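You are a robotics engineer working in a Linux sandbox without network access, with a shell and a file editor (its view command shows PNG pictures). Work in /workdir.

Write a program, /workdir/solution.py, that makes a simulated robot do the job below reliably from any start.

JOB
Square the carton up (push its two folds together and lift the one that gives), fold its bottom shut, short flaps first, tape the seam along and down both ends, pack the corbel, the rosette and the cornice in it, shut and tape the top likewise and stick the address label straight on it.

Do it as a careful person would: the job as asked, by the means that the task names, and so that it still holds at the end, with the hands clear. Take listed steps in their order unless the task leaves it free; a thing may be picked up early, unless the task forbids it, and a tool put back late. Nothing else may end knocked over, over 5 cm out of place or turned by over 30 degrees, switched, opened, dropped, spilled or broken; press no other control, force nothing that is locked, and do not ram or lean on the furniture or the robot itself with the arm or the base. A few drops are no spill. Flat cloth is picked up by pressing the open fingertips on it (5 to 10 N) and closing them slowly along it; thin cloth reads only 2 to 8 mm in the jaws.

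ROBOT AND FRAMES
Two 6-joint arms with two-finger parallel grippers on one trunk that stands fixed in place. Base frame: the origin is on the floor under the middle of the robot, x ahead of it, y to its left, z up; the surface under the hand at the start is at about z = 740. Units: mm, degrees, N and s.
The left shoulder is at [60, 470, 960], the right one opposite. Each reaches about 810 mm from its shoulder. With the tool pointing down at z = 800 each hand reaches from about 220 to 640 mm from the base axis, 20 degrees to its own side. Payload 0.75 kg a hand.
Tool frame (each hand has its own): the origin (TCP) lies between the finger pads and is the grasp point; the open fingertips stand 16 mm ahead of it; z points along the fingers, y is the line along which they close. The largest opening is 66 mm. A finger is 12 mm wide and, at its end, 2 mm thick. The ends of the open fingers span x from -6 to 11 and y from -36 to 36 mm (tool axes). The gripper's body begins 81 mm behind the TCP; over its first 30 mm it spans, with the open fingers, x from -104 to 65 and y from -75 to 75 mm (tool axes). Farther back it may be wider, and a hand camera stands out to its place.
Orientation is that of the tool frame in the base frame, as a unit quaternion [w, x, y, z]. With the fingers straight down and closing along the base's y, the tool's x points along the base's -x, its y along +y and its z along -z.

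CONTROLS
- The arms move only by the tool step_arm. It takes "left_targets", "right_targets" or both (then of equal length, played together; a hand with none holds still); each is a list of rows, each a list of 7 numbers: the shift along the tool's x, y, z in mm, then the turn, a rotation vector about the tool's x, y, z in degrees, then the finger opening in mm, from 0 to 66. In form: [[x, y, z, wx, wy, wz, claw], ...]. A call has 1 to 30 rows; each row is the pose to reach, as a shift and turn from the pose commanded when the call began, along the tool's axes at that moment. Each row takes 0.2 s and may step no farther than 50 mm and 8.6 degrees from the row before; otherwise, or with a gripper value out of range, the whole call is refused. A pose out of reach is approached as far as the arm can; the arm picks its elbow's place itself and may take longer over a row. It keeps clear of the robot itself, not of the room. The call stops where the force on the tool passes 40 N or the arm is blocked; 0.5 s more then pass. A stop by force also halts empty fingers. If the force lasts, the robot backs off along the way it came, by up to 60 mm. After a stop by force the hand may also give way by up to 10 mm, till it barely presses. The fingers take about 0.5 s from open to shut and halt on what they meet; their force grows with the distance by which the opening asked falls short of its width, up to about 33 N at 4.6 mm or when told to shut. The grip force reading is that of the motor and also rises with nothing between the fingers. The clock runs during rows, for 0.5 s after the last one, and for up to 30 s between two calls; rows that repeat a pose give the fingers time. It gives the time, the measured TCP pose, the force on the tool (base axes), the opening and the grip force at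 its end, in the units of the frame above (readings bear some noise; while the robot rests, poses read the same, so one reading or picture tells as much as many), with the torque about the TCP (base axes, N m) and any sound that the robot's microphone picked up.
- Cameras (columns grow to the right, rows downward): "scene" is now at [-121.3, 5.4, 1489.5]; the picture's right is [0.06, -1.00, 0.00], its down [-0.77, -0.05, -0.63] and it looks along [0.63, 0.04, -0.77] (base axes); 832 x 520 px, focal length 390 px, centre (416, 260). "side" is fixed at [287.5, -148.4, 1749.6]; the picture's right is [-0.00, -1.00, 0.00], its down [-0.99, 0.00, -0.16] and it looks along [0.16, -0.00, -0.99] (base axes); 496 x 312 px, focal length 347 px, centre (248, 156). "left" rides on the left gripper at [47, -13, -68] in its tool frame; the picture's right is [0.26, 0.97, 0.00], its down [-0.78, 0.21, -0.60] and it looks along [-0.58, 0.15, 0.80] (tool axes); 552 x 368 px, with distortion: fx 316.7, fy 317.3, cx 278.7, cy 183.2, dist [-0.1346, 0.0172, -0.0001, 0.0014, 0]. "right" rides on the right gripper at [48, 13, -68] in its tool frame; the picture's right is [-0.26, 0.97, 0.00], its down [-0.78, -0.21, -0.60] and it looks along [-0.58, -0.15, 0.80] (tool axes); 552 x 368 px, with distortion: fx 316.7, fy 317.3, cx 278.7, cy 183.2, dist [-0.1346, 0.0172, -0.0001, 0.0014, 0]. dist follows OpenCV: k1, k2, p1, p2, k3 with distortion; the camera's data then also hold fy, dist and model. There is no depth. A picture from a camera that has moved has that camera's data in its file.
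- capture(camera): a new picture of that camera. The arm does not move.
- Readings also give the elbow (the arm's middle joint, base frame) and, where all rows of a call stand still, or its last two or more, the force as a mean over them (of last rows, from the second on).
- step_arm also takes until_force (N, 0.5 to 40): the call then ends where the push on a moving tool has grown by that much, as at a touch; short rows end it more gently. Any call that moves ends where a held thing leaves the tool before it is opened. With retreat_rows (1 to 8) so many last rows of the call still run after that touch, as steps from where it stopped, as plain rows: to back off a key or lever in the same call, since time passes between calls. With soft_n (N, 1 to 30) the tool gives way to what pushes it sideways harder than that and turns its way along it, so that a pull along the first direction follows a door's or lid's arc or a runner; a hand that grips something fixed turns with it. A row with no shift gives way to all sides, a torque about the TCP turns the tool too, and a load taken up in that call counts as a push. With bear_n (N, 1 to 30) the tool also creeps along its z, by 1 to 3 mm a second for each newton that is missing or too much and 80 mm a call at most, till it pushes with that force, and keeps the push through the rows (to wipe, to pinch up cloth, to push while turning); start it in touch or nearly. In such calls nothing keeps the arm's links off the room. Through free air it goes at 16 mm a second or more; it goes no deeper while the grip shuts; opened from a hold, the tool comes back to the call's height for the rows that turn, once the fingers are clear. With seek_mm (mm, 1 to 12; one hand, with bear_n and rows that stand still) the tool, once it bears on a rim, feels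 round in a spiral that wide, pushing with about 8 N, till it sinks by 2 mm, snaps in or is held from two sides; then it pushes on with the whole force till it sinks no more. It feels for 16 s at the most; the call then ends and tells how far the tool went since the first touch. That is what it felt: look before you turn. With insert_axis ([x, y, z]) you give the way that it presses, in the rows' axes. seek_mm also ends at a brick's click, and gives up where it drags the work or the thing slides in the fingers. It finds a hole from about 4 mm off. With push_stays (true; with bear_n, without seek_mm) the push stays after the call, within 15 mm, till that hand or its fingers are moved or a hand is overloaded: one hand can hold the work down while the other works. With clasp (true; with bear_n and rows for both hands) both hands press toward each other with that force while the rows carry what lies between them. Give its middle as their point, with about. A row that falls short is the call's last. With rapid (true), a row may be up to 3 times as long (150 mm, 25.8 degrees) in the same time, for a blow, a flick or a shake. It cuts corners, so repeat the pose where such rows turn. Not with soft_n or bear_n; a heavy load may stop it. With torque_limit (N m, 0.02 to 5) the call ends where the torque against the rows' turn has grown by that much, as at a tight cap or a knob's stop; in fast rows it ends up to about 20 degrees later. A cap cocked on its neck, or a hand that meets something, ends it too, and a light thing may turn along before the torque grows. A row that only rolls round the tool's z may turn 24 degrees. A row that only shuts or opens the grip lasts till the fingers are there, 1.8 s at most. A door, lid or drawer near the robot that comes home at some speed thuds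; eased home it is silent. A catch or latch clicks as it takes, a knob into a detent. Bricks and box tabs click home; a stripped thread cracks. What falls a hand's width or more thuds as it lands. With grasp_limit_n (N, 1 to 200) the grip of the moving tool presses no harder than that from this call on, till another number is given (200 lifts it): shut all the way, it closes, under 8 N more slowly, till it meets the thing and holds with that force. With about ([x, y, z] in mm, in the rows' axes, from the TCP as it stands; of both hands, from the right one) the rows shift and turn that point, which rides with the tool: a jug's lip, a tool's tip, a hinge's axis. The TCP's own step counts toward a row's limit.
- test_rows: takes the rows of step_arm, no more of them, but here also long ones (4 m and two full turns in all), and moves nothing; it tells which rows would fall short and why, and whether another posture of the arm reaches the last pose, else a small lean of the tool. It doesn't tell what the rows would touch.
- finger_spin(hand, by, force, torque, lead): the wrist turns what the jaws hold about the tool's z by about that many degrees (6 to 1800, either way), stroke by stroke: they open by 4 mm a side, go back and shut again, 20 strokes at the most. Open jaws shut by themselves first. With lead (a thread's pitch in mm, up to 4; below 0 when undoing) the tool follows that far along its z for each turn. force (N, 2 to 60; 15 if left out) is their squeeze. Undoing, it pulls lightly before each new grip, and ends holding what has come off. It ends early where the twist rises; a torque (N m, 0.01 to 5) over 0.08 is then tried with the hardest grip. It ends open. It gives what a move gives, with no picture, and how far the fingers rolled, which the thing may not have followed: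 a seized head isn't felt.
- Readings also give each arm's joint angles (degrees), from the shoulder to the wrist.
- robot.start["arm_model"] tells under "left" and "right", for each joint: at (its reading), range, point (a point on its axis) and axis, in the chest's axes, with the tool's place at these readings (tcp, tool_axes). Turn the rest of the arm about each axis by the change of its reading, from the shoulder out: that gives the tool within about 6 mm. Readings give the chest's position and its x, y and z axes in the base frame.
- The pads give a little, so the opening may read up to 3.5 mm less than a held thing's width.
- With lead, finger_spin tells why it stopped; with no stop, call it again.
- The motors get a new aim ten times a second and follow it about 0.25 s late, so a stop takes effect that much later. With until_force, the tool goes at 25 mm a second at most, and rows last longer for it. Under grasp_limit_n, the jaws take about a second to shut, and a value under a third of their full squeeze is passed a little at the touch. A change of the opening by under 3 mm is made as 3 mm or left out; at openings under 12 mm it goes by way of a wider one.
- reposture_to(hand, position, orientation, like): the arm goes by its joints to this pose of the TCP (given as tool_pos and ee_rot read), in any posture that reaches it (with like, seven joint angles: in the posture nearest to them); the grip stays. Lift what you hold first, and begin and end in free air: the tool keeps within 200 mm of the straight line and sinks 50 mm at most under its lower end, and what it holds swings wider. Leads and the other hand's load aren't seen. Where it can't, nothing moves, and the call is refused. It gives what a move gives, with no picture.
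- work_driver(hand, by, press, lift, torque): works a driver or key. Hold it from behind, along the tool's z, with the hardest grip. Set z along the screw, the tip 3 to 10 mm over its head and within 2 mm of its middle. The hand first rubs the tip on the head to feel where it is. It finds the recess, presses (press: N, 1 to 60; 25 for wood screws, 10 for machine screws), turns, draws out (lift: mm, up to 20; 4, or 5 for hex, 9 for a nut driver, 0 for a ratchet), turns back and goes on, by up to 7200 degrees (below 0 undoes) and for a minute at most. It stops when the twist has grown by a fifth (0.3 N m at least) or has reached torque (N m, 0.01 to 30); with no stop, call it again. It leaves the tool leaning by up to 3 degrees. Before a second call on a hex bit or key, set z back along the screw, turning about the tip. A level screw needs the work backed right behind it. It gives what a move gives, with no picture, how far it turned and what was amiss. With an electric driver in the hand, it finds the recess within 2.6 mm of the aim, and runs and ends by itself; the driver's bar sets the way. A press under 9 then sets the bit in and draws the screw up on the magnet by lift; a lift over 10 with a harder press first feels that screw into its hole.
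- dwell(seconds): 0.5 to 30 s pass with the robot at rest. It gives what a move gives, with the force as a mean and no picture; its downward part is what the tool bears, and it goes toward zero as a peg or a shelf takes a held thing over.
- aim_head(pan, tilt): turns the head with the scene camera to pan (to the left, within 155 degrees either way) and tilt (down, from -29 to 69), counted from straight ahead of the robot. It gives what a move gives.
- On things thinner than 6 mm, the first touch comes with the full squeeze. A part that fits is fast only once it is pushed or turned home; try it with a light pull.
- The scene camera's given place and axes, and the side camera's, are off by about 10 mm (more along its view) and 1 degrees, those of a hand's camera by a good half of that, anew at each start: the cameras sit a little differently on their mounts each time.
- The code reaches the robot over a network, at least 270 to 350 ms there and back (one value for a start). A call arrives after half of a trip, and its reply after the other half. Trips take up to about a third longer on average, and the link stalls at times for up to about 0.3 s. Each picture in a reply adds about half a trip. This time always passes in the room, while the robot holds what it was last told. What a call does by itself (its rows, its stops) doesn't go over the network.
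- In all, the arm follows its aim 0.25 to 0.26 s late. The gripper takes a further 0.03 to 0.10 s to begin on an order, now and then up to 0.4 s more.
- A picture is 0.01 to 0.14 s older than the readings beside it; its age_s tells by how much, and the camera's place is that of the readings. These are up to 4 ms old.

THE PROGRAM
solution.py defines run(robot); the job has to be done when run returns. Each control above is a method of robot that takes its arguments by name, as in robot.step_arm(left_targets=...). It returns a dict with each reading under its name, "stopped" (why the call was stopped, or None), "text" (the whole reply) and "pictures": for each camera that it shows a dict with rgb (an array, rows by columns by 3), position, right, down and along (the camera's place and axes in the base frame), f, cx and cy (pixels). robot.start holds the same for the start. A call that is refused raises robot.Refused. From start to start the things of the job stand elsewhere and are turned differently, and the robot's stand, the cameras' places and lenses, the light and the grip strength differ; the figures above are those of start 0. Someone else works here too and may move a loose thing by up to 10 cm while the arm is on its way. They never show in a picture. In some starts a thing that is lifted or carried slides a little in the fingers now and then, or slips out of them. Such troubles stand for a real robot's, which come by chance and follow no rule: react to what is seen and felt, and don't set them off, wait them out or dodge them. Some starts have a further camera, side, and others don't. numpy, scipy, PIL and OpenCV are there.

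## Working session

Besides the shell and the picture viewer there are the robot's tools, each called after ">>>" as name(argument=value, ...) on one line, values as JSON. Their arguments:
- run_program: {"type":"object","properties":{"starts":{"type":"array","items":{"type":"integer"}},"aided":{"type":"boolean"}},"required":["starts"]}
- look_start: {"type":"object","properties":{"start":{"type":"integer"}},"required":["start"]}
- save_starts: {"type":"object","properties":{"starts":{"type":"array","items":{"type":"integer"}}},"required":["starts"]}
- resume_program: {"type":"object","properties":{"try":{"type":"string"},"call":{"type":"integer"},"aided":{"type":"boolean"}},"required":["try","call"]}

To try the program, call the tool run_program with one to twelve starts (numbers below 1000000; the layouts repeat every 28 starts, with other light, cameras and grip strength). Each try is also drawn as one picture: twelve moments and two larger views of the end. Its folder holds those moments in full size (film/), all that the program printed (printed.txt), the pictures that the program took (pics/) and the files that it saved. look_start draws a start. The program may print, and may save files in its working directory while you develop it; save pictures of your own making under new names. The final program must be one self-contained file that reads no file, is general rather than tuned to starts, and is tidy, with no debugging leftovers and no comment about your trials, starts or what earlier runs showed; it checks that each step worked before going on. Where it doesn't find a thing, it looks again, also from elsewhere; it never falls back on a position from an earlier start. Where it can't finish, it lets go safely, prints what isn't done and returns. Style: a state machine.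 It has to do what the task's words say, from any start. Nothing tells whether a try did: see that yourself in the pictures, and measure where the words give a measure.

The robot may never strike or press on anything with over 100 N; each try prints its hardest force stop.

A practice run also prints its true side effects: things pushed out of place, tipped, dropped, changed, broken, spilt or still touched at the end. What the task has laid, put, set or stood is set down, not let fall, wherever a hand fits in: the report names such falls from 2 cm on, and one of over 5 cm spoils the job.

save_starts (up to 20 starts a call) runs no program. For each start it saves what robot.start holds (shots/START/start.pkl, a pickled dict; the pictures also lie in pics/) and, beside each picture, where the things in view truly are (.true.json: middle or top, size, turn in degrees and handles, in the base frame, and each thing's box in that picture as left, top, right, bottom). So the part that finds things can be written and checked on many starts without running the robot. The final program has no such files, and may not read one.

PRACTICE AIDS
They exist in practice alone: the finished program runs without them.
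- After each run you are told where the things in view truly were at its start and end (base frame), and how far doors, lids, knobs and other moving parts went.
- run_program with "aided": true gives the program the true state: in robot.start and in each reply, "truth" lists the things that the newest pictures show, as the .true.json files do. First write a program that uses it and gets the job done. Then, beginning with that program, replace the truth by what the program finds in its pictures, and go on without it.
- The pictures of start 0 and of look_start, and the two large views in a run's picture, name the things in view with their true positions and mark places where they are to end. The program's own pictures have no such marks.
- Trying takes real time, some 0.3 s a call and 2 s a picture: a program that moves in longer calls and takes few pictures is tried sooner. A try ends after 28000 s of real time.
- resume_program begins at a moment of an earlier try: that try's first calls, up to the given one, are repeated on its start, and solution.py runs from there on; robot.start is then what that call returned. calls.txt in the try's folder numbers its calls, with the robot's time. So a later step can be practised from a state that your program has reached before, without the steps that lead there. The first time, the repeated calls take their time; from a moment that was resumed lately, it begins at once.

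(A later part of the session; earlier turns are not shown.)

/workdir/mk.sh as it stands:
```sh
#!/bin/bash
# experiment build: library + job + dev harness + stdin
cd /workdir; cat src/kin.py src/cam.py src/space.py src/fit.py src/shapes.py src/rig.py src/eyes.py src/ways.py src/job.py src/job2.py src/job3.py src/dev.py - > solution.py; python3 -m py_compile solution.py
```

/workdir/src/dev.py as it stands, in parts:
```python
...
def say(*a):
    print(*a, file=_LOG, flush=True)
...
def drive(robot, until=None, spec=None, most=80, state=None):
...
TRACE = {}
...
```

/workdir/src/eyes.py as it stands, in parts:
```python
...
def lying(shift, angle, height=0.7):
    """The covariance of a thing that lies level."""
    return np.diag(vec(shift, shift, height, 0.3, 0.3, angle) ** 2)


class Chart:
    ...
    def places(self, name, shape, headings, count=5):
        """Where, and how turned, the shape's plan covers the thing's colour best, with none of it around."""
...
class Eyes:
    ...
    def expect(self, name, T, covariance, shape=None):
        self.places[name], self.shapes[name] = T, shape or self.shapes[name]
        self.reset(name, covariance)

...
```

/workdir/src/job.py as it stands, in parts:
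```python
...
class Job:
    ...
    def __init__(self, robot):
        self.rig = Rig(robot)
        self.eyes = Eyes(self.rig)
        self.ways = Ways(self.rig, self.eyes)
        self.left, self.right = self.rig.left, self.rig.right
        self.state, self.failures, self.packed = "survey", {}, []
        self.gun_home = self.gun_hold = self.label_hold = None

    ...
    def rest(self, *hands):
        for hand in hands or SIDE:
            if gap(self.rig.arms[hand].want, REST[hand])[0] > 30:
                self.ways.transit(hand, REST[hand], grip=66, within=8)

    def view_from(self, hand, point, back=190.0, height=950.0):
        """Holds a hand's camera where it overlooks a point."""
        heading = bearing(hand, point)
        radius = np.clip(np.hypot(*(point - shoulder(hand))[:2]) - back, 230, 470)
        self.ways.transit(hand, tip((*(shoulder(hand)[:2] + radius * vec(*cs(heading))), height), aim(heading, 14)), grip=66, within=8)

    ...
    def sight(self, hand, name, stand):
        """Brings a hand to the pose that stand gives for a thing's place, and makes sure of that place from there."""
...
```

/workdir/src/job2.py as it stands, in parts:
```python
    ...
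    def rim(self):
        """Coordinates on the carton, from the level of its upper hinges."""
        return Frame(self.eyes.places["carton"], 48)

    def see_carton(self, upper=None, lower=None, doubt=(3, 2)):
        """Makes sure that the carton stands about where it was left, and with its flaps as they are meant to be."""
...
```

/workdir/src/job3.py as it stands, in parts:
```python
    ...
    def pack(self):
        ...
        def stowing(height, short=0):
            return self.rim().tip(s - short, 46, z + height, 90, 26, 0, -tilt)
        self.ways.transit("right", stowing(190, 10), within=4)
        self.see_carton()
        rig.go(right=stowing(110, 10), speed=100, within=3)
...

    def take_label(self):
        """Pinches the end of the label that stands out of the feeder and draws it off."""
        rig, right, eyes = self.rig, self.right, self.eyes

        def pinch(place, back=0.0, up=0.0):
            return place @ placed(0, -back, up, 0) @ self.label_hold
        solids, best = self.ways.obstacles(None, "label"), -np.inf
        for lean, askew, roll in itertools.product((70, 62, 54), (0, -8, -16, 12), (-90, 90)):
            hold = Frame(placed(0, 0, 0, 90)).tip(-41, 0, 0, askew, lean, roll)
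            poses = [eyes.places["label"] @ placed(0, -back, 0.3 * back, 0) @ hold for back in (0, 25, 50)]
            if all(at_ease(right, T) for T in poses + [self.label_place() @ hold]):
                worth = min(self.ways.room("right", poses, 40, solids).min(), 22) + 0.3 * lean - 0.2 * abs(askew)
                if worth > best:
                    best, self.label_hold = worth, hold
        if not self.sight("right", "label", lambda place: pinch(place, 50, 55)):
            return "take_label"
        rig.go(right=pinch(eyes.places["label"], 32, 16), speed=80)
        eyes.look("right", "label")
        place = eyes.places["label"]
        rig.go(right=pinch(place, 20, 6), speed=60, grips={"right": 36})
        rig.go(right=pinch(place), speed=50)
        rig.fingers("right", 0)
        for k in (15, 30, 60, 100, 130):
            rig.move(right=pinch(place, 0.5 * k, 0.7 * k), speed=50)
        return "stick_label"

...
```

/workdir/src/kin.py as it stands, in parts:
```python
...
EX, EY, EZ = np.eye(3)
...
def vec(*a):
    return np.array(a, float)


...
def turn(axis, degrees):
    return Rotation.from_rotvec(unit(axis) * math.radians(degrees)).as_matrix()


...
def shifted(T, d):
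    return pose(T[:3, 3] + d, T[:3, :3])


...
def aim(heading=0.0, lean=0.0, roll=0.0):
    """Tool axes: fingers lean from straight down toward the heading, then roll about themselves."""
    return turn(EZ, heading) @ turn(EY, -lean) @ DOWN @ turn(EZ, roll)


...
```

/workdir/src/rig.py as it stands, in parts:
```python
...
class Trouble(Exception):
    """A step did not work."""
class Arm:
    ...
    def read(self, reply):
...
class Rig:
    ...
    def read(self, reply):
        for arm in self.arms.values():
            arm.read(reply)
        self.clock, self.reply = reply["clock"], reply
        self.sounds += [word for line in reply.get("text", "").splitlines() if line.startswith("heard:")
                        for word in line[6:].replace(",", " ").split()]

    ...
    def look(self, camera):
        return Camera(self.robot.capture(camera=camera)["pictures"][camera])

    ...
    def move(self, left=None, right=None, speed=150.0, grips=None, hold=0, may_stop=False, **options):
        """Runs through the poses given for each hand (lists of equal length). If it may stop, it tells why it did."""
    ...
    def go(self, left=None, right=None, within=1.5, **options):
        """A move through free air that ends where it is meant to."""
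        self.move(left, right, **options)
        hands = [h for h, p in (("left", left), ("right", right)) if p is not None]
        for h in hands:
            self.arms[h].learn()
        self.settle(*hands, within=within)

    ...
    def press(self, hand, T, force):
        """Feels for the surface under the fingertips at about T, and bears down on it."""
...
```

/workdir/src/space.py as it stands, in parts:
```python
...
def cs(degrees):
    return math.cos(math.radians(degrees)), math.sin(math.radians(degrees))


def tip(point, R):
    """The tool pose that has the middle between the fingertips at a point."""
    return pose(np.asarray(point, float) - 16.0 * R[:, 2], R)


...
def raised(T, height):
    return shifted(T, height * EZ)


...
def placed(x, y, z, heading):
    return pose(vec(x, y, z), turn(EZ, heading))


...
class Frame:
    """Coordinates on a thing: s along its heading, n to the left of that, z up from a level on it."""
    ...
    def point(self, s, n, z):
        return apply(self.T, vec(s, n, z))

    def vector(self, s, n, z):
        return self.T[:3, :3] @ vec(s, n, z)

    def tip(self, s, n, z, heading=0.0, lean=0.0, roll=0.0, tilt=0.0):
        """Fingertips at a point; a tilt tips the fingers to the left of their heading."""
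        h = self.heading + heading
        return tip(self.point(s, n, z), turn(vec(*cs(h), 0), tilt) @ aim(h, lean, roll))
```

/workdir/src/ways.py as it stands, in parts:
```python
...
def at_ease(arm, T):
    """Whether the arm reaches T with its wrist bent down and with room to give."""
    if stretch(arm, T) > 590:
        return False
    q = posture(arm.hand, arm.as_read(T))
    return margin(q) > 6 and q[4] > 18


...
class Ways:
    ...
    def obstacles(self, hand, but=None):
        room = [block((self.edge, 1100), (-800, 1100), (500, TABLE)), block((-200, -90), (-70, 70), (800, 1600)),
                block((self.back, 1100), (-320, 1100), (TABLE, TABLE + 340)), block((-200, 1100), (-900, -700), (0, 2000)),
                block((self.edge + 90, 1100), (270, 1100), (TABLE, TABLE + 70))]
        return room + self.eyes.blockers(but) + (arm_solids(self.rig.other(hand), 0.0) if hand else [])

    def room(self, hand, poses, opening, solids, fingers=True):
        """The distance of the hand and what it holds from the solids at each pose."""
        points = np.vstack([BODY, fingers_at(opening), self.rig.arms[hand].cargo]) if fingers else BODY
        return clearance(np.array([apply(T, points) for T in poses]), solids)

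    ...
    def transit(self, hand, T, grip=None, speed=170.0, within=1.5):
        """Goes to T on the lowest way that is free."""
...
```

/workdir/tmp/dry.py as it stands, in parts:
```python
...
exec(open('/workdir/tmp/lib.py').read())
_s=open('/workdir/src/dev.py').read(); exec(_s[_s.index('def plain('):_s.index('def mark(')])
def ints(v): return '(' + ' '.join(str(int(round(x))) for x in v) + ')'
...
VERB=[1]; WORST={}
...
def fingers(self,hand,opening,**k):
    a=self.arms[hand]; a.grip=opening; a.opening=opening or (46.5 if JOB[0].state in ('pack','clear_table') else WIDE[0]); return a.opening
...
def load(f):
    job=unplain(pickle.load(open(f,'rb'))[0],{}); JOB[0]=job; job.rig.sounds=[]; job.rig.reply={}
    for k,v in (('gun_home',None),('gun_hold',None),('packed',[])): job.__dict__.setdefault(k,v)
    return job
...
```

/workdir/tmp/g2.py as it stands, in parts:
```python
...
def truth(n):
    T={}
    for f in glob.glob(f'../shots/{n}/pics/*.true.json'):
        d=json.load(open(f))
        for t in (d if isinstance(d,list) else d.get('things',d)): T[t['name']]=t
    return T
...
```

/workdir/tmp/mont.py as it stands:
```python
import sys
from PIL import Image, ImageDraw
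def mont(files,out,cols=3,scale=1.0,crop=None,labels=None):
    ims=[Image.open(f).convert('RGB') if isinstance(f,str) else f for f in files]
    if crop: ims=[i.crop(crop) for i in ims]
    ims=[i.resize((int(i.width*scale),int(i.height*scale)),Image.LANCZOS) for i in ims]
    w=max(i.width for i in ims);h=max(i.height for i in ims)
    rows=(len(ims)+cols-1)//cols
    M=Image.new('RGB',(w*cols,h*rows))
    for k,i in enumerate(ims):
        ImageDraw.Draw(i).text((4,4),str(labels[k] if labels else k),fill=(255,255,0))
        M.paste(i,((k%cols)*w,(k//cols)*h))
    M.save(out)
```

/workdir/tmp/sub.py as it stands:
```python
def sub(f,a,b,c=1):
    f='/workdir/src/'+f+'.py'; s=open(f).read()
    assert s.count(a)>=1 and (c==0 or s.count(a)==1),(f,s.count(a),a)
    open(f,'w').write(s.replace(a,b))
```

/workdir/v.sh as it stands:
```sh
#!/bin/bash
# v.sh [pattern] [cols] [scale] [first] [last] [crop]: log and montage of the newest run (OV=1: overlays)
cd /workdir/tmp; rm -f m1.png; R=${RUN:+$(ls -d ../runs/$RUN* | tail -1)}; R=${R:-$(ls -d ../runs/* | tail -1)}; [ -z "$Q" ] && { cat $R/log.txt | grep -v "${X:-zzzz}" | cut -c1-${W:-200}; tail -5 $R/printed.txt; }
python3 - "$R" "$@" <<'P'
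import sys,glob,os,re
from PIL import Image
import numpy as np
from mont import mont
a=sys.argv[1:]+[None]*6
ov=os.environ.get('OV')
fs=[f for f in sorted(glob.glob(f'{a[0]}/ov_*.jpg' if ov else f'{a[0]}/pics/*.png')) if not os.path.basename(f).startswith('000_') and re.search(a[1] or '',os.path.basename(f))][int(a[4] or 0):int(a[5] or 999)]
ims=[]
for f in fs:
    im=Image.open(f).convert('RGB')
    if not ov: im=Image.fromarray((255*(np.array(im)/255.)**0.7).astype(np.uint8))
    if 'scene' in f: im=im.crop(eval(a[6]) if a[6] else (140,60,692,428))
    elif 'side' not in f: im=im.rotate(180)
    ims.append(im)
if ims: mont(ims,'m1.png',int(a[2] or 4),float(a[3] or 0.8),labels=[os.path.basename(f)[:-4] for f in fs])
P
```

```bash
cd /workdir && W=180 X=zz ./v.sh "right" 4 0.7 | cut -c1-70,170-; cp tmp/m1.png tmp/m2.png; Q=1 ./v.sh scene 4 1.29 -4 999 "(420,120,720,340)"; python3 -c "
from PIL import Image
a,b=Image.open('tmp/m2.png'),Image.open('tmp/m1.png'); W=Image.new('RGB',(max(a.width,b.width),a.height+b.height)); W.paste(a,(0,0)); W.paste(b,(0,a.height)); W.save('tmp/m1.png')"; tail -1 runs/077*/log.txt
```

```text
resumed /workdir/runs/075_start17/mark_0702.pkl
  706 r label ok q0.73 n99 at(626 -387 815) h-93 tw(0 5 3 1 -1 1) err(
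   709 take_label:1940  r w(299 -70 -10) e(-2 5 2) F(-4 -5 4) o66 c(32
  712 r label ok q0.74 n160 at(625 -387 815) h-93 tw(-3 0 2 0 0 1) err
   715 take_label:1943  r w(308 -63 -19) e(-1 3 3) F(-5 -6 5) o36 c(32
   719 take_label:1944  r w(324 -50 -25) e(-2 1 1) F(-5 -6 2) o36 c(32
   723 take_label:1945 op0.3 r w(324 -50 -25) e(4 5 12) F(-9 -11 15) o
   726 take_label:1947  r w(318 -55 -15) e(3 1 4) F(4 7 -6) o0 c(327 -
   729 take_label:1947  r w(312 -60 -4) e(2 0 0) F(6 7 -7) o0 c(327 -1
   732 take_label:1947  r w(301 -69 17) e(1 0 0) F(4 6 -7) o0 c(327 -1
   735 take_label:1947  r w(285 -82 44) e(1 0 1) F(5 9 -6) o0 c(327 -1
   738 take_label:1947  r w(273 -91 65) e(1 -1 2) F(4 7 -4) o0 c(327 -
== 739 t1339 stick_label
bias scene [  5.1  -7.4 -11.7  -0.1  -0.2  -0.8] left [-0.4 -3.5  3.3 
[[  1.   -0.    0.   -0. ]
 [ -0.   -0.6   0.8 -53.9]
 [ -0.   -0.8  -0.6   9.4]
 [  0.    0.    0.    1. ]] {'name': 'address label', 'centre': [548.0], 'n': 739
 [  0.    0.    0.    1. ]] {'name': 'address label', 'centre': [548.0, -390.0, 875.0], 'size': [76.0, 114.0, 0.0], 'yaw': -92.0, 'tilt': 48, 'foot_top_z': [833.0, 916.0], 'n': 739}
```

View /workdir/tmp/m1.png

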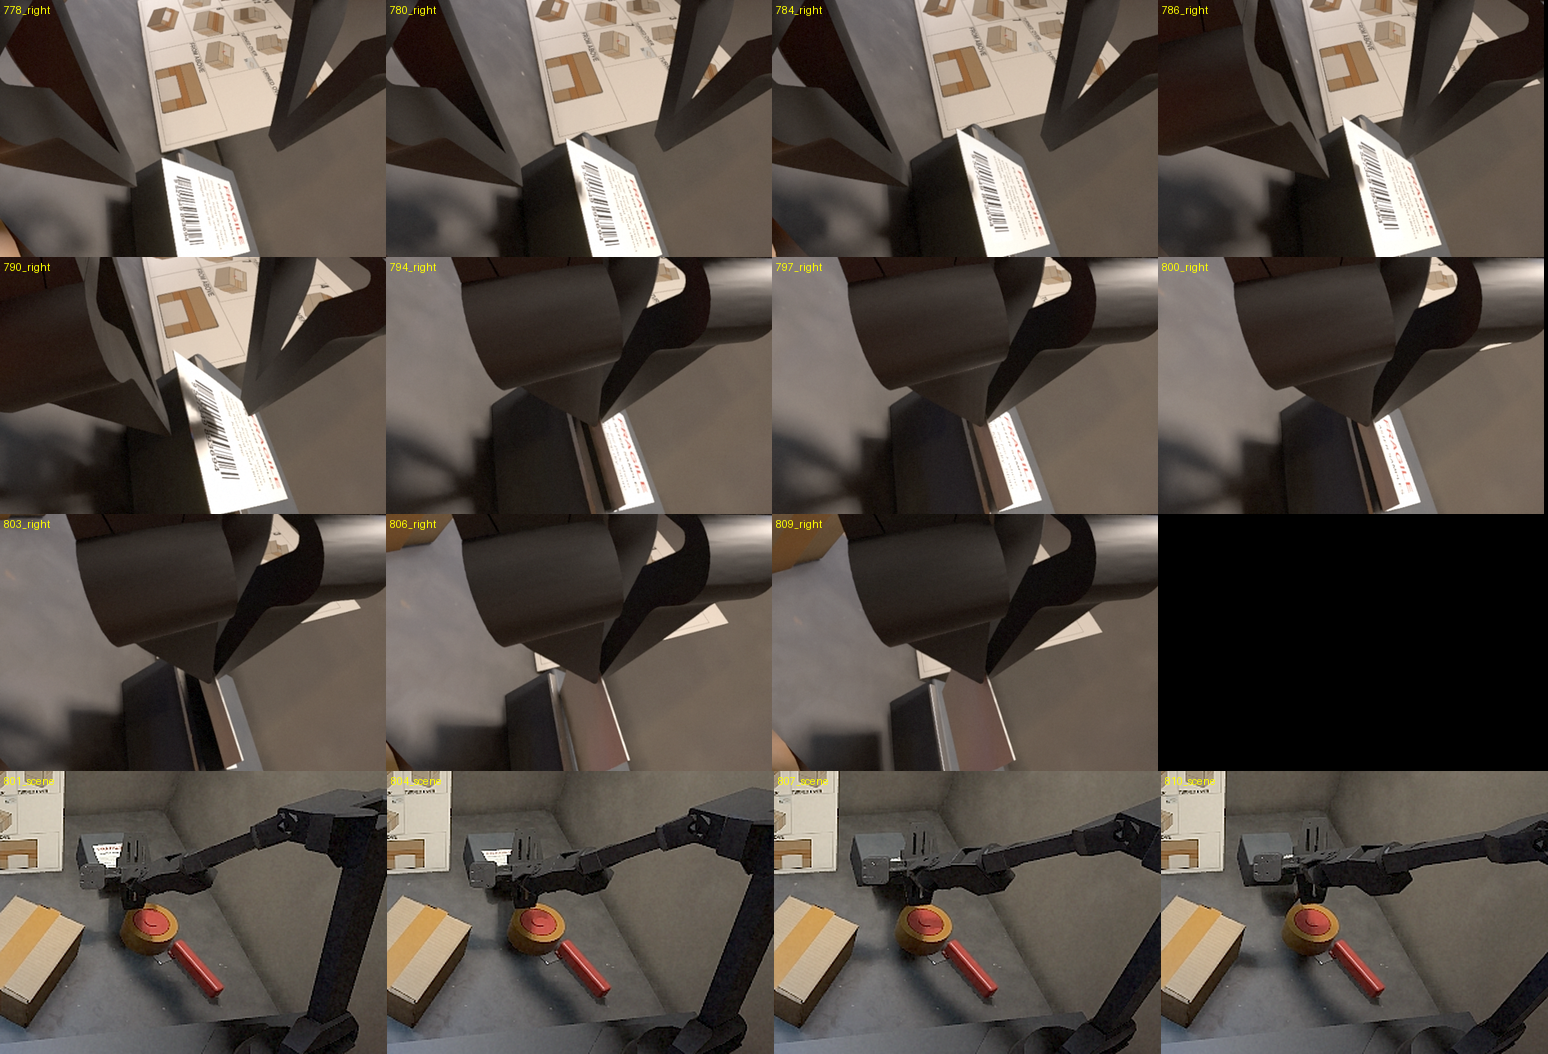

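```bash
cd /workdir && python3 - <<'E'
exec(open('tmp/sub.py').read())
s=open('src/job3.py').read()
s=s[:s.index('    def take_label')]+'''    def label_pinch(self, place, slope, back=0.0, up=0.0):
        """The tool's pose with the label's near end between the fingertips, which slope down along it."""
        askew, roll = self.label_grasp
        return place @ placed(0, 0, 0, 90) @ tip((-43 - back, 0, up), turn(EY, slope) @ aim(askew, 90, roll))

    def label_place(self):
        return self.rim().T @ placed(0, -32, 3, -90)

    def take_label(self):
        """Pinches the end of the label that stands out of the feeder and peels it off."""
        rig, right, eyes = self.rig, self.right, self.eyes
        solids = self.ways.obstacles(None, "label")

        def worth(choice):
            slope, *self.label_grasp = choice
            poses = [self.label_pinch(eyes.places["label"], slope, back, 0.3 * back) for back in (0, 25, 50)]
            easy = sum(at_ease(right, T) for T in poses + [self.label_pinch(self.label_place(), 26)])
            return 30 * easy + min(self.ways.room("right", poses, 40, solids).min(), 22) - 0.3 * slope - 0.2 * abs(choice[1])
        slope, *self.label_grasp = max(itertools.product((20, 28, 36), (0, -8, -16, 12), (-90, 90)), key=worth)
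        if not self.sight("right", "label", lambda place: self.label_pinch(place, slope, 50, 55)):
            return "take_label"
        rig.go(right=self.label_pinch(eyes.places["label"], slope, 32, 20), speed=80)
        eyes.look("right", "label")
        place = eyes.places["label"]
        rig.go(right=self.label_pinch(place, slope, 20, 9), speed=60, grips={"right": 36})
        rig.go(right=self.label_pinch(place, slope, 0, 3), speed=50)
        rig.fingers("right", 0)
        rig.move(right=[self.label_pinch(place, slope, back, up) for back, up in ((8, 18), (50, 80), (65, 115))], speed=50)
        right.cargo = vec(0, 0, 16) + 100 * (right.want[:3, 2] - 0.2 * EZ) @ right.want[:3, :3] + [38 * EX, -38 * EX]
        return "stick_label"

    def stick_label(self):
        """Lays the label down from its far end, holds it there to free the fingers, and dabs it on all over."""
        rig, left, right = self.rig, self.left, self.right

        def laying(angle, up=0.0):
            c, s = cs(angle)
            return self.label_pinch(self.label_place(), 26, 100 * c - 100, 100 * s + up)
        self.see_carton()
        self.ways.transit("right", laying(38, 25), within=2)
        right.cargo = np.zeros((0, 3))
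        for angle in (38, 30, 22, 14, 7):
            rig.move(right=laying(angle), speed=40)
        self.ways.transit("left", self.rim().tip(35, -25, 40, -50, 48), grip=0, within=3)
        rig.press("left", self.rim().tip(35, -25, 7, -50, 48), 8)
        rig.fingers("right", 14)
        rig.move(right=[shifted(right.want, self.rim().vector(-s, 0, z)) for s, z in ((30, 5), (60, 60))], speed=50)
        left.push = np.zeros(3)
        rig.move(raised(left.want, 50), speed=80)
        self.rest()
        return "dab_label"
'''
open('src/job3.py','w').write(s)
sub('job','self.label_hold = None','self.label_grasp = None')
s=open('src/dev.py').read()
s=s.replace("    return s\n\ndef show","    if 'address label' in t and LABELLOG: a=t['address label']; s=f\"label{ints(a['centre'])} y{a['yaw']} t{a['tilt']} {a['foot_top_z']}{'' if a['n']==spy.n else '?'} \"+s[:24]\n    return s\nLABELLOG=[]\ndef show")
open('src/dev.py','w').write(s)
E
./mk.sh <<'E'
def run(robot):
    TRACE['stick_label']=('right','scene'); LABELLOG.append(1)
    job=drive(robot)
    job.view_from('right', job.rim().point(0,-30,0)); job.rig.look('right'); job.rig.look('scene')
    say(job.label_grasp, job.rig.robot.truth['address label'])
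E
cat > tmp/w6.py <<'E'
exec(open('/workdir/tmp/dry.py').read())
job=load("/workdir/runs/075_start17/mark_0702.pkl"); VERB[0]=2
run(job)
E
python3 tmp/w6.py | cut -c1-110
```

```text
     r 19 tip (454 -442 1029) st402 q4 62 m48 other558 body224 take_label:1943 sight:1285
     r 18 tip (533 -382 869) st399 q4 22 m51 other534 body67 take_label:1943 sight:1285
     r 3 tip (551 -383 834) st335 q4 25 m47 other564 body37 take_label:1945
     r 2 tip (563 -384 823) st347 q4 27 m44 other563 body26 take_label:1948
     r 3 tip (583 -385 818) st366 q4 25 m41 other560 body20 take_label:1949
     r 14 tip (518 -381 929) st362 q4 23 m43 other561 body28 take_label:1951
== take_label 17s
     r 15 tip (336 -143 930) st498 q4 23 m23 other294 body62 stick_label:1963
     r 4 tip (336 -143 905) st489 q4 97 m27 other294 body39 stick_label:1966
     r 2 tip (331 -138 893) st490 q4 97 m29 other290 body36 stick_label:1966
     r 2 tip (326 -134 881) st492 q4 97 m29 other286 body31 stick_label:1966
     r 2 tip (323 -131 867) st494 q4 96 m27 other284 body18 stick_label:1966
     r 2 tip (321 -130 855) st495 q4 96 m25 other283 body14 stick_label:1966
     l 26 tip (384 -175 880) st583 q4 37 m13 other14 body41 stick_label:1967
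   ! l 2 tip (384 -175 847) st582 q4 40 m10 other5 body8 stick_label:1968
   ! l 2 tip (384 -175 847) st581 q4 40 m10 other5 body8 stick_label:1968
   ! r 11 tip (276 -90 915) st527 q4 97 m18 other6 body4 stick_label:1970
     l 4 tip (384 -175 897) st585 q4 41 m11 other26 body21 stick_label:1972
     l 15 tip (427 58 1029) st581 q4 46 m18 other30 body80 stick_label:1973 rest:1219
     l 14 tip (330 400 1030) st484 q4 53 m48 other96 body216 stick_label:1973 rest:1219
     r 23 tip (330 -490 1030) st550 q4 78 m8 other239 body81 stick_label:1973 rest:1219
== stick_label 37s
```

```bash
cd /workdir && sed -i 's/tip(35, -25, 40, -50, 48)/tip(38, -12, 40, -57, 47)/; s/tip(35, -25, 7, -50, 48)/tip(38, -12, 7, -57, 47)/' src/job3.py && ./mk.sh <<'E'
def run(robot):
    TRACE['stick_label']=('right','scene'); LABELLOG.append(1)
    job=drive(robot)
    job.view_from('right', job.rim().point(0,-30,0)); job.rig.look('right'); job.rig.look('scene')
    say(job.label_grasp, job.rig.robot.truth['address label'])
E
python3 tmp/w6.py | cut -c1-110 | tail -9
```

```text
     r 2 tip (321 -130 855) st495 q4 96 m25 other283 body14 stick_label:1966
   ! l 25 tip (395 -168 880) st597 q4 42 m7 other26 body43 stick_label:1967
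   ! l 2 tip (395 -168 847) st595 q4 51 m5 other24 body10 stick_label:1968
   ! l 2 tip (395 -168 847) st594 q4 51 m5 other24 body10 stick_label:1968
   ! r 11 tip (276 -90 915) st527 q4 97 m18 other25 body4 stick_label:1970
   ! l 4 tip (395 -168 897) st599 q4 52 m6 other41 body23 stick_label:1972
   ! l 27 tip (330 400 1030) st592 q4 54 m13 other38 body83 stick_label:1973 rest:1219
     r 23 tip (330 -490 1030) st550 q4 78 m8 other239 body81 stick_label:1973 rest:1219
== stick_label 36s
```

>>> resume_program(try="runs/075_start17", call=702, aided=true)

```text
start 17: the program ran to its end; ended at 1389 s after 57 calls; force stops 0; side effects: none; picture: runs/078_start17/film.png
truly, at the start (base frame, mm): carton middle [397.0, -106.0, 742.0], turned -80.0 degrees; corbel middle [592.0, 59.0, 765.0], turned -117.0 degrees; carton inside top [355.0, -113.0, 818.0], turned -80.0 degrees; rosette middle [294.0, 133.0, 751.0], turned -31.0 degrees; cornice middle [418.0, 132.0, 757.0], turned 150.0 degrees; address label middle [627.0, -389.0, 815.0], turned -93.0 degrees; carton back bottom flap middle [339.0, -269.0, 751.0], turned to 0.0 degrees (shut 90.0, open 0.0); carton back wall middle [424.0, -253.0, 751.0], turned to 178.0 degrees (shut 90.0, open 0.0); carton front bottom flap middle [312.0, -121.0, 742.0], turned to 0.0 degrees (shut 90.0, open 0.0); carton left bottom flap middle [310.0, -91.0, 748.0], turned to 0.0 degrees (shut 90.0, open 0.0); carton left wall middle [391.0, -76.0, 748.0], turned to 2.0 degrees (shut 90.0, open 0.0); carton back top flap middle [509.0, -238.0, 751.0], turned to 0.0 degrees (shut 90.0, open 0.0); carton front top flap middle [482.0, -90.0, 742.0], turned to 0.0 degrees (shut 90.0, open 0.0);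 carton left top flap middle [472.0, -61.0, 748.0], turned to 0.0 degrees (shut 90.0, open 0.0); brass wing nut middle [320.0, 228.0, 750.0], turned -90.0 degrees; red tape gun middle [404.0, -468.0, 769.0], turned 8.0 degrees
truly, at the end (base frame, mm): carton middle [327.0, -198.0, 790.0], turned 139.0 degrees; address label middle [355.0, -164.0, 840.0], turned -131.0 degrees; carton front top flap middle [352.0, -168.0, 838.0], turned to 90.2 degrees (shut 90.0, open 0.0); carton right top flap middle [323.0, -91.0, 829.0], turned to 98.0 degrees (shut 90.0, open 0.0); carton left top flap middle [426.0, -183.0, 834.0], turned to 89.9 degrees (shut 90.0, open 0.0); red pillar middle [405.0, 360.0, 784.0], turned -90.0 degrees; green pillar middle [405.0, 300.0, 789.0], turned -90.0 degrees; cheek block middle [310.0, 360.0, 760.0], turned -90.0 degrees; carton front bottom flap middle [352.0, -168.0, 742.0], turned to 90.0 degrees (shut 90.0, open 0.0); carton back top flap middle [397.0, -106.0, 838.0], turned to 90.2 degrees (shut 90.0, open 0.0); carton right wall middle [293.0, -68.0, 790.0], turned to 87.5 degrees (shut 90.0, open 0.0); cheek block middle [310.0, 298.0, 760.0], turned -90.0 degrees; carton left wall middle [456.0, -206.0, 790.0], turned to 87.5 degrees (shut 90.0, open 0.0); red tape gun middle [406.0, -446.0, 769.0], turned 17.0 degrees; mould slipper middle [355.0, 560.0, 800.0], turned -90.0 degrees; brace middle [485.0, 385.0, 745.0], turned -90.0 degrees
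truly, parts that move: carton back bottom flap turns from 90 (shut) to 0 (open) degrees: 0 at the start, 0 to 0 on the way, 0 at the end; carton back wall turns from 90 (shut) to 0 (open) degrees: 178 at the start, 92.5 to 178 on the way, 92.5 at the end; carton front bottom flap turns from 90 (shut) to 0 (open) degrees: 0 at the start, 0 to 90 on the way, 90 at the end; carton left bottom flap turns from 90 (shut) to 0 (open) degrees: 0 at the start, 0 to 0 on the way, 0 at the end; carton left wall turns from 90 (shut) to 0 (open) degrees: 2 at the start, 2 to 87.5 on the way, 87.5 at the end; carton back top flap turns from 90 (shut) to 0 (open) degrees: 0 at the start, 0 to 90.3 on the way, 90.2 at the end; carton front top flap turns from 90 (shut) to 0 (open) degrees: 0 at the start, 0 to 90.2 on the way, 90.2 at the end; carton left top flap turns from 90 (shut) to 0 (open) degrees: 0 at the start, 0 to 90 on the way, 89.9 at the end
```

```bash
cd /workdir && W=200 ./v.sh "right" 5 0.55 -11; cp tmp/m1.png tmp/m2.png; Q=1 ./v.sh scene 5 1.38 -10 999 "(300,170,520,350)"; python3 -c "
from PIL import Image
a,b=Image.open('tmp/m2.png'),Image.open('tmp/m1.png'); W=Image.new('RGB',(max(a.width,b.width),a.height+b.height)); W.paste(a,(0,0)); W.paste(b,(0,a.height)); W.save('tmp/m1.png')"
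```

```text
resumed /workdir/runs/075_start17/mark_0702.pkl
  706 r label ok q0.73 n100 at(626 -387 815) h-93 tw(0 5 3 1 -1 1) err(-1 2 0) 0
  709 r label ok q0.72 n145 at(625 -387 815) h-93 tw(-3 0 2 1 0 1) err(-2 2 0) 0
== 718 t1326 stick_label
  719 s carton ok q0.76 n127 at(374 -133 792) h-41 tw(0 0 1 0 0 0) err(-1 4 2) -1? label(549 -390 896) y-91.0 t48 [854.0, 937.0] c(327 -198 790) y140.0 t
   725 stick_label:1966  r w(-22 -32 65) e(0 -1 1) F(-1 2 2) o0 label(360 -174 875) y-131.0 t40 [839.0, 911.0] c(327 -198 790) y140.0 t
   728 stick_label:1966  r w(-30 -32 53) e(2 1 2) F(4 -10 2) o0 label(359 -170 870) y-131.0 t34 [839.0, 901.0] c(327 -198 790) y140.0 t
   731 stick_label:1966  r w(-36 -32 40) e(3 1 2) F(4 -10 2) o0 label(358 -169 864) y-131.0 t26 [840.0, 889.0] c(327 -198 790) y140.0 t
   734 stick_label:1966  r w(-40 -32 27) e(3 1 1) F(4 -8 2) o0 label(357 -167 857) y-131.0 t17 [840.0, 875.0] c(327 -198 790) y140.0 t
   737 stick_label:1966  r w(-42 -32 15) e(3 2 1) F(4 -9 4) o0 label(356 -165 851) y-131.0 t6 [840.0, 862.0] c(327 -198 790) y140.0 t
  touch 741 left True at-T (2 0 8) tip (396 -168 855) bias (0 -3 3 0 -3 -4) F (-6 8 15)
   744 stick_label:1968  l w(38 -12 15) e(0 1 0) F(-12 2 19) o0 label(357 -165 850) y-131.0 t4 [839.0, 861.0] c(327 -198 790) y139.0 t
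   747 stick_label:1969 op14.1 r w(-42 -32 15) e(3 3 0) F(5 -10 2) o14 label(355 -164 847) y-131.0 t8 [839.0, 855.0] c(327 -198 790) y139.0 t
   750 stick_label:1970  r w(-102 -32 75) e(1 0 -1) F(-1 2 -6) o14 label(355 -164 843) y-131.0 t7 [839.0, 846.0] c(327 -198 790) y139.0 t
   753 stick_label:1972  l w(38 -12 65) e(1 2 -5) F(1 0 -6) o0 label(355 -164 840) y-131.0 t0 [839.0, 840.0] c(327 -198 790) y139.0 t
== 756 t1384 dab_label
bias scene [  5.1  -7.3 -11.5  -0.   -0.2  -0.8] left [-0.4 -3.5  3.4  0.4 -2.6 -3.7] right [ 2.6 -1.   1.2 -1.  -0.9  4.5] cpu 2
[0, -90] {'name': 'address label', 'centre': [355.0, -164.0, 840.0], 'size': [76.0, 114.0, 0.0], 'yaw': -131.0, 'tilt': 0, 'foot_top_z': [839.0, 840.0], 'n': 759}
```

View /workdir/tmp/m1.png

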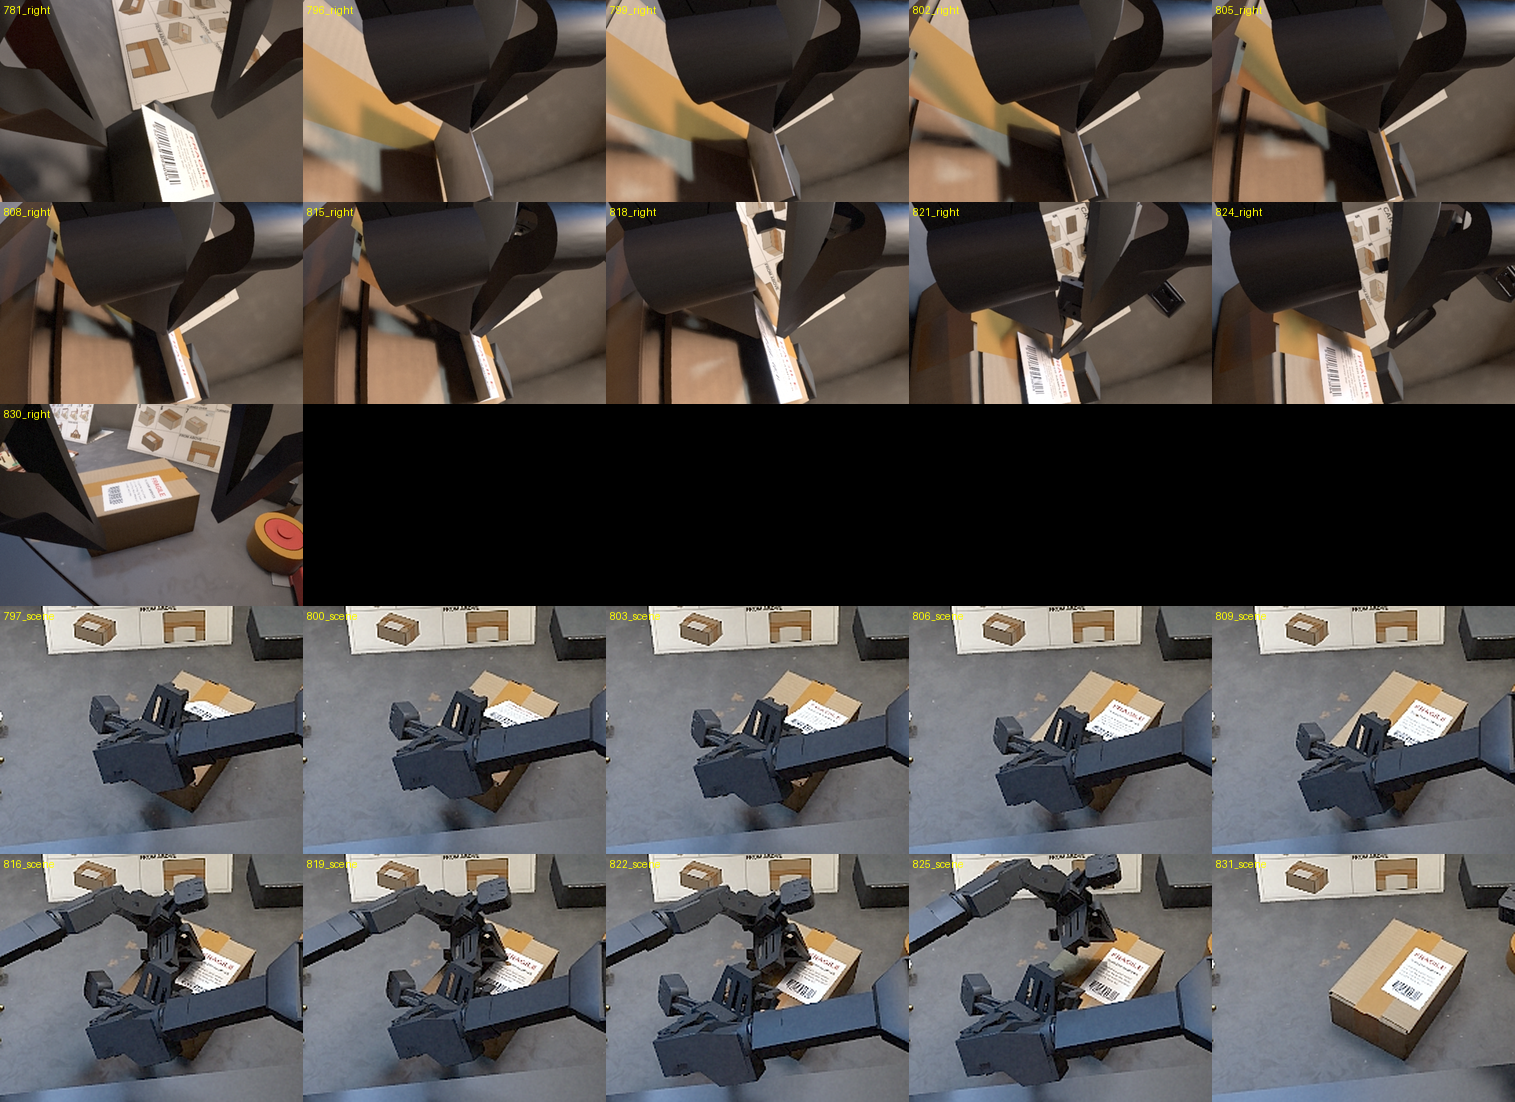

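```bash
cd /workdir && python3 - <<'E'
exec(open('tmp/sub.py').read())
s=open('src/job3.py').read()
s=s[:s.index('        for angle in (38, 30')]+'''        rig.move(right=[laying(angle) for angle in (38, 30, 22, 14, 7, 4)], speed=40)
        rig.fingers("right", 14)
        for s, z in ((10, 0), (20, 0), (30, 60)):
            rig.move(right=shifted(right.want, self.rim().vector(-s, 0, z)), speed=50)
        self.rest()
        return "dab_label"

    def dab_label(self):
        """Presses the label on, row by row."""
        rig, right, eyes = self.rig, self.right, self.eyes
        eyes.expect("label", self.label_place(), lying(8, 5, 1.5))
        if "label" not in eyes.look("scene", "carton", "label"):
            raise Trouble("the label does not lie on the carton")
        label = Frame(eyes.places["label"] @ placed(0, 0, 0, 90))
        self.ways.transit("right", label.tip(45, 0, 30, 0, 10), grip=44, within=3)
        for s in (45, 22, 0, -22, -45):
            rig.go(right=label.tip(s, 0, 14, 0, 10), within=3)
            rig.press("right", label.tip(s, 0, 1, 0, 10), 8)
            right.push = np.zeros(3)
            rig.move(right=label.tip(s, 0, 16, 0, 10), speed=80)
        self.rest()
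        return "done"
'''
open('src/job3.py','w').write(s)
E
./mk.sh <<'E'
def run(robot):
    TRACE['stick_label']=('right','scene'); TRACE['dab_label']=('right',); LABELLOG.append(1)
    job=drive(robot)
    job.rig.look('scene')
    say(job.label_grasp, job.rig.robot.truth['address label'])
E
```

```text
(no output)
```

>>> resume_program(try="runs/078_start17", call=718, aided=true)

```text
start 17: the program ran to its end; ended at 1418 s after 71 calls; force stops 0; side effects: none; picture: runs/079_start17/film.png
truly, at the start (base frame, mm): carton middle [397.0, -106.0, 742.0], turned -80.0 degrees; corbel middle [592.0, 59.0, 765.0], turned -117.0 degrees; carton inside top [355.0, -113.0, 818.0], turned -80.0 degrees; rosette middle [294.0, 133.0, 751.0], turned -31.0 degrees; cornice middle [418.0, 132.0, 757.0], turned 150.0 degrees; address label middle [627.0, -389.0, 815.0], turned -93.0 degrees; carton back bottom flap middle [339.0, -269.0, 751.0], turned to 0.0 degrees (shut 90.0, open 0.0); carton back wall middle [424.0, -253.0, 751.0], turned to 178.0 degrees (shut 90.0, open 0.0); carton front bottom flap middle [312.0, -121.0, 742.0], turned to 0.0 degrees (shut 90.0, open 0.0); carton left bottom flap middle [310.0, -91.0, 748.0], turned to 0.0 degrees (shut 90.0, open 0.0); carton left wall middle [391.0, -76.0, 748.0], turned to 2.0 degrees (shut 90.0, open 0.0); carton back top flap middle [509.0, -238.0, 751.0], turned to 0.0 degrees (shut 90.0, open 0.0); carton front top flap middle [482.0, -90.0, 742.0], turned to 0.0 degrees (shut 90.0, open 0.0); carton left top flap middle [472.0, -61.0, 748.0], turned to 0.0 degrees (shut 90.0, open 0.0); brass wing nut middle [320.0, 228.0, 750.0], turned -90.0 degrees; red tape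 gun middle [404.0, -468.0, 769.0], turned 8.0 degrees
truly, at the end (base frame, mm): carton middle [327.0, -196.0, 790.0], turned 139.0 degrees; address label middle [354.0, -164.0, 840.0], turned -131.0 degrees; red pillar middle [405.0, 360.0, 784.0], turned -90.0 degrees; green pillar middle [405.0, 300.0, 789.0], turned -90.0 degrees; cheek block middle [310.0, 360.0, 760.0], turned -90.0 degrees; red tape gun middle [406.0, -446.0, 769.0], turned 17.0 degrees; cheek block middle [310.0, 298.0, 760.0], turned -90.0 degrees; mould slipper middle [355.0, 560.0, 800.0], turned -90.0 degrees; brace middle [485.0, 385.0, 745.0], turned -90.0 degrees; brass wing nut middle [320.0, 228.0, 750.0], turned -90.0 degrees; brass wing nut middle [390.0, 228.0, 750.0], turned -90.0 degrees; push knob middle [475.0, 230.0, 763.0], turned -90.0 degrees; brace middle [541.0, 385.0, 745.0], turned -90.0 degrees; carton front top flap middle [352.0, -167.0, 838.0], turned to 90.4 degrees (shut 90.0, open 0.0); carton left top flap middle [426.0, -182.0, 834.0], turned to 90.1 degrees (shut 90.0, open 0.0); carton left wall middle [456.0, -206.0, 790.0], turned to 87.5 degrees (shut 90.0, open 0.0)
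truly, parts that move: carton back bottom flap turns from 90 (shut) to 0 (open) degrees: 0 at the start, 0 to 0 on the way, 0 at the end; carton back wall turns from 90 (shut) to 0 (open) degrees: 178 at the start, 92.5 to 178 on the way, 92.5 at the end; carton front bottom flap turns from 90 (shut) to 0 (open) degrees: 0 at the start, 0 to 90 on the way, 90 at the end; carton left bottom flap turns from 90 (shut) to 0 (open) degrees: 0 at the start, 0 to 89.7 on the way, 89.7 at the end; carton left wall turns from 90 (shut) to 0 (open) degrees: 2 at the start, 2 to 87.5 on the way, 87.5 at the end; carton back top flap turns from 90 (shut) to 0 (open) degrees: 0 at the start, 0 to 90.3 on the way, 90.3 at the end; carton front top flap turns from 90 (shut) to 0 (open) degrees: 0 at the start, 0 to 90.4 on the way, 90.4 at the end; carton left top flap turns from 90 (shut) to 0 (open) degrees: 0 at the start, 0 to 90.1 on the way, 90.1 at the end
```

```bash
cd /workdir && W=150 ./v.sh "right" 5 0.55 0 10
```

```text
resumed /workdir/runs/078_start17/mark_0718.pkl
  719 s carton ok q0.76 n127 at(374 -133 792) h-41 tw(0 0 1 0 0 0) err(-1 4 2) -1? label(549 -390 896) y-91.0 t48 [854.0, 937.0] c(327 -198 790) y140.
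   723 stick_label:1965  r w(-43 -32 10) e(3 1 2) F(5 -10 4) o0 label(355 -166 848) y-131.0 t2 [839.0, 857.0] c(327 -197 790) y139.0 t
   726 stick_label:1966 op14.1 r w(-43 -32 10) e(2 1 0) F(3 -6 2) o14 label(354 -165 844) y-131.0 t0 [839.0, 848.0] c(327 -197 790) y139.0 t
   729 stick_label:1968  r w(-53 -32 10) e(3 0 1) F(5 -9 3) o14 label(354 -165 840) y-131.0 t0 [840.0, 840.0] c(327 -197 790) y139.0 t
   732 stick_label:1968  r w(-73 -32 10) e(2 1 1) F(6 -10 3) o14 label(354 -165 840) y-131.0 t0 [840.0, 840.0] c(327 -197 790) y139.0 t
   735 stick_label:1968  r w(-103 -32 70) e(3 0 -2) F(-1 0 -5) o14 label(354 -165 840) y-131.0 t0 [840.0, 840.0] c(327 -197 790) y139.0 t
== 737 t1355 dab_label
  738 s carton ok q0.75 n107 at(374 -133 792) h-41 tw(1 1 1 0 0 0) err(0 4 2) -0? label(354 -165 840) y-131.0 t0 [840.0, 840.0] c(327 -197 790) y139.0
  738 s label ok q0.80 n48 at(351 -166 843) h-131 tw(-2 -8 0 0 0 0) err(-3 -1 2) -0
   741 dab_label:1981  r w(49 -40 17) e(1 0 -1) F(0 1 4) o44 label(354 -165 840) y-131.0 t0 [840.0, 840.0] c(327 -197 790) y139.0 t
  touch 744 right True at-T (-1 -2 -1) tip (383 -198 843) bias (3 -1 1 -1 -1 5) F (-4 -3 24)
   746 dab_label:1982  r w(49 -40 3) e(1 -3 0) F(0 -7 27) o42 label(354 -165 840) y-131.0 t0 [839.0, 840.0] c(327 -197 790) y139.0 t
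   748 dab_label:1984  r w(49 -40 19) e(1 0 -1) F(1 1 -6) o44 label(354 -165 840) y-131.0 t0 [839.0, 840.0] c(327 -196 790) y139.0 t
   750 dab_label:1981  r w(26 -40 17) e(-1 -2 -2) F(1 11 -2) o44 label(354 -165 840) y-131.0 t0 [839.0, 840.0] c(327 -196 790) y139.0 t
  touch 754 right True at-T (-1 -1 -1) tip (366 -181 843) bias (3 -1 1 -1 -1 5) F (-4 -2 23)
   756 dab_label:1982  r w(26 -40 3) e(0 -2 0) F(0 -2 25) o43 label(354 -165 840) y-131.0 t0 [839.0, 840.0] c(327 -196 790) y139.0 t
   758 dab_label:1984  r w(26 -40 19) e(0 0 -1) F(0 -1 -6) o44 label(354 -165 840) y-131.0 t0 [839.0, 840.0] c(327 -196 790) y139.0 t
   760 dab_label:1981  r w(4 -40 17) e(0 1 2) F(1 -8 -2) o44 label(354 -165 840) y-131.0 t0 [839.0, 840.0] c(327 -196 790) y139.0 t
  touch 763 right True at-T (-1 -1 -1) tip (349 -167 843) bias (3 -1 1 -1 -1 5) F (-2 -1 21)
   765 dab_label:1982  r w(4 -40 3) e(0 -2 0) F(-1 -5 24) o43 label(354 -164 840) y-131.0 t0 [839.0, 840.0] c(327 -196 790) y139.0 t
   767 dab_label:1984  r w(4 -40 19) e(0 1 -1) F(0 1 -7) o44 label(354 -165 840) y-131.0 t0 [839.0, 840.0] c(327 -196 790) y139.0 t
   769 dab_label:1981  r w(-18 -40 17) e(2 1 0) F(1 -7 0) o44 label(354 -165 840) y-131.0 t0 [839.0, 840.0] c(327 -196 790) y139.0 t
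  touch 772 right True at-T (0 -2 -1) tip (334 -154 843) bias (3 -1 1 -1 -1 5) F (-4 -5 23)
   774 dab_label:1982  r w(-18 -40 2) e(1 -2 0) F(0 -9 25) o42 label(354 -164 840) y-131.0 t0 [839.0, 840.0] c(327 -196 790) y139.0 t
   776 dab_label:1984  r w(-18 -40 19) e(1 1 -1) F(0 0 -6) o44 label(354 -164 840) y-131.0 t0 [839.0, 840.0] c(327 -196 790) y139.0 t
   778 dab_label:1981  r w(-41 -40 17) e(1 1 1) F(1 -10 0) o44 label(354 -164 840) y-131.0 t0 [839.0, 840.0] c(327 -196 790) y139.0 t
  touch 782 right True at-T (1 -2 -2) tip (318 -138 843) bias (3 -1 1 -1 -1 5) F (-3 -3 22)
   784 dab_label:1982  r w(-41 -40 2) e(2 -1 0) F(1 -11 24) o43 label(354 -164 840) y-131.0 t0 [839.0, 840.0] c(327 -196 790) y139.0 t
   786 dab_label:1984  r w(-41 -40 19) e(2 0 0) F(0 1 -6) o44 label(354 -164 840) y-131.0 t0 [839.0, 840.0] c(327 -196 790) y139.0 t
== 788 t1418 done
bias scene [  4.9  -7.2 -11.4  -0.   -0.2  -0.8] left [-0.4 -3.4  3.4  0.4 -2.6 -3.7] right [ 2.6 -0.9  1.2 -1.  -0.9  4.5] cpu 2
[0, -90] {'name': 'address label', 'centre': [354.0, -164.0, 840.0], 'size': [76.0, 114.0, 0.0], 'yaw': -131.0, 'tilt': 0, 'foot_top_z': [839.0, 840.0
```

```bash
cd /workdir
./mk.sh <<'E'
def run(robot):
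    drive(robot)
E
```

```text
(no output)
```

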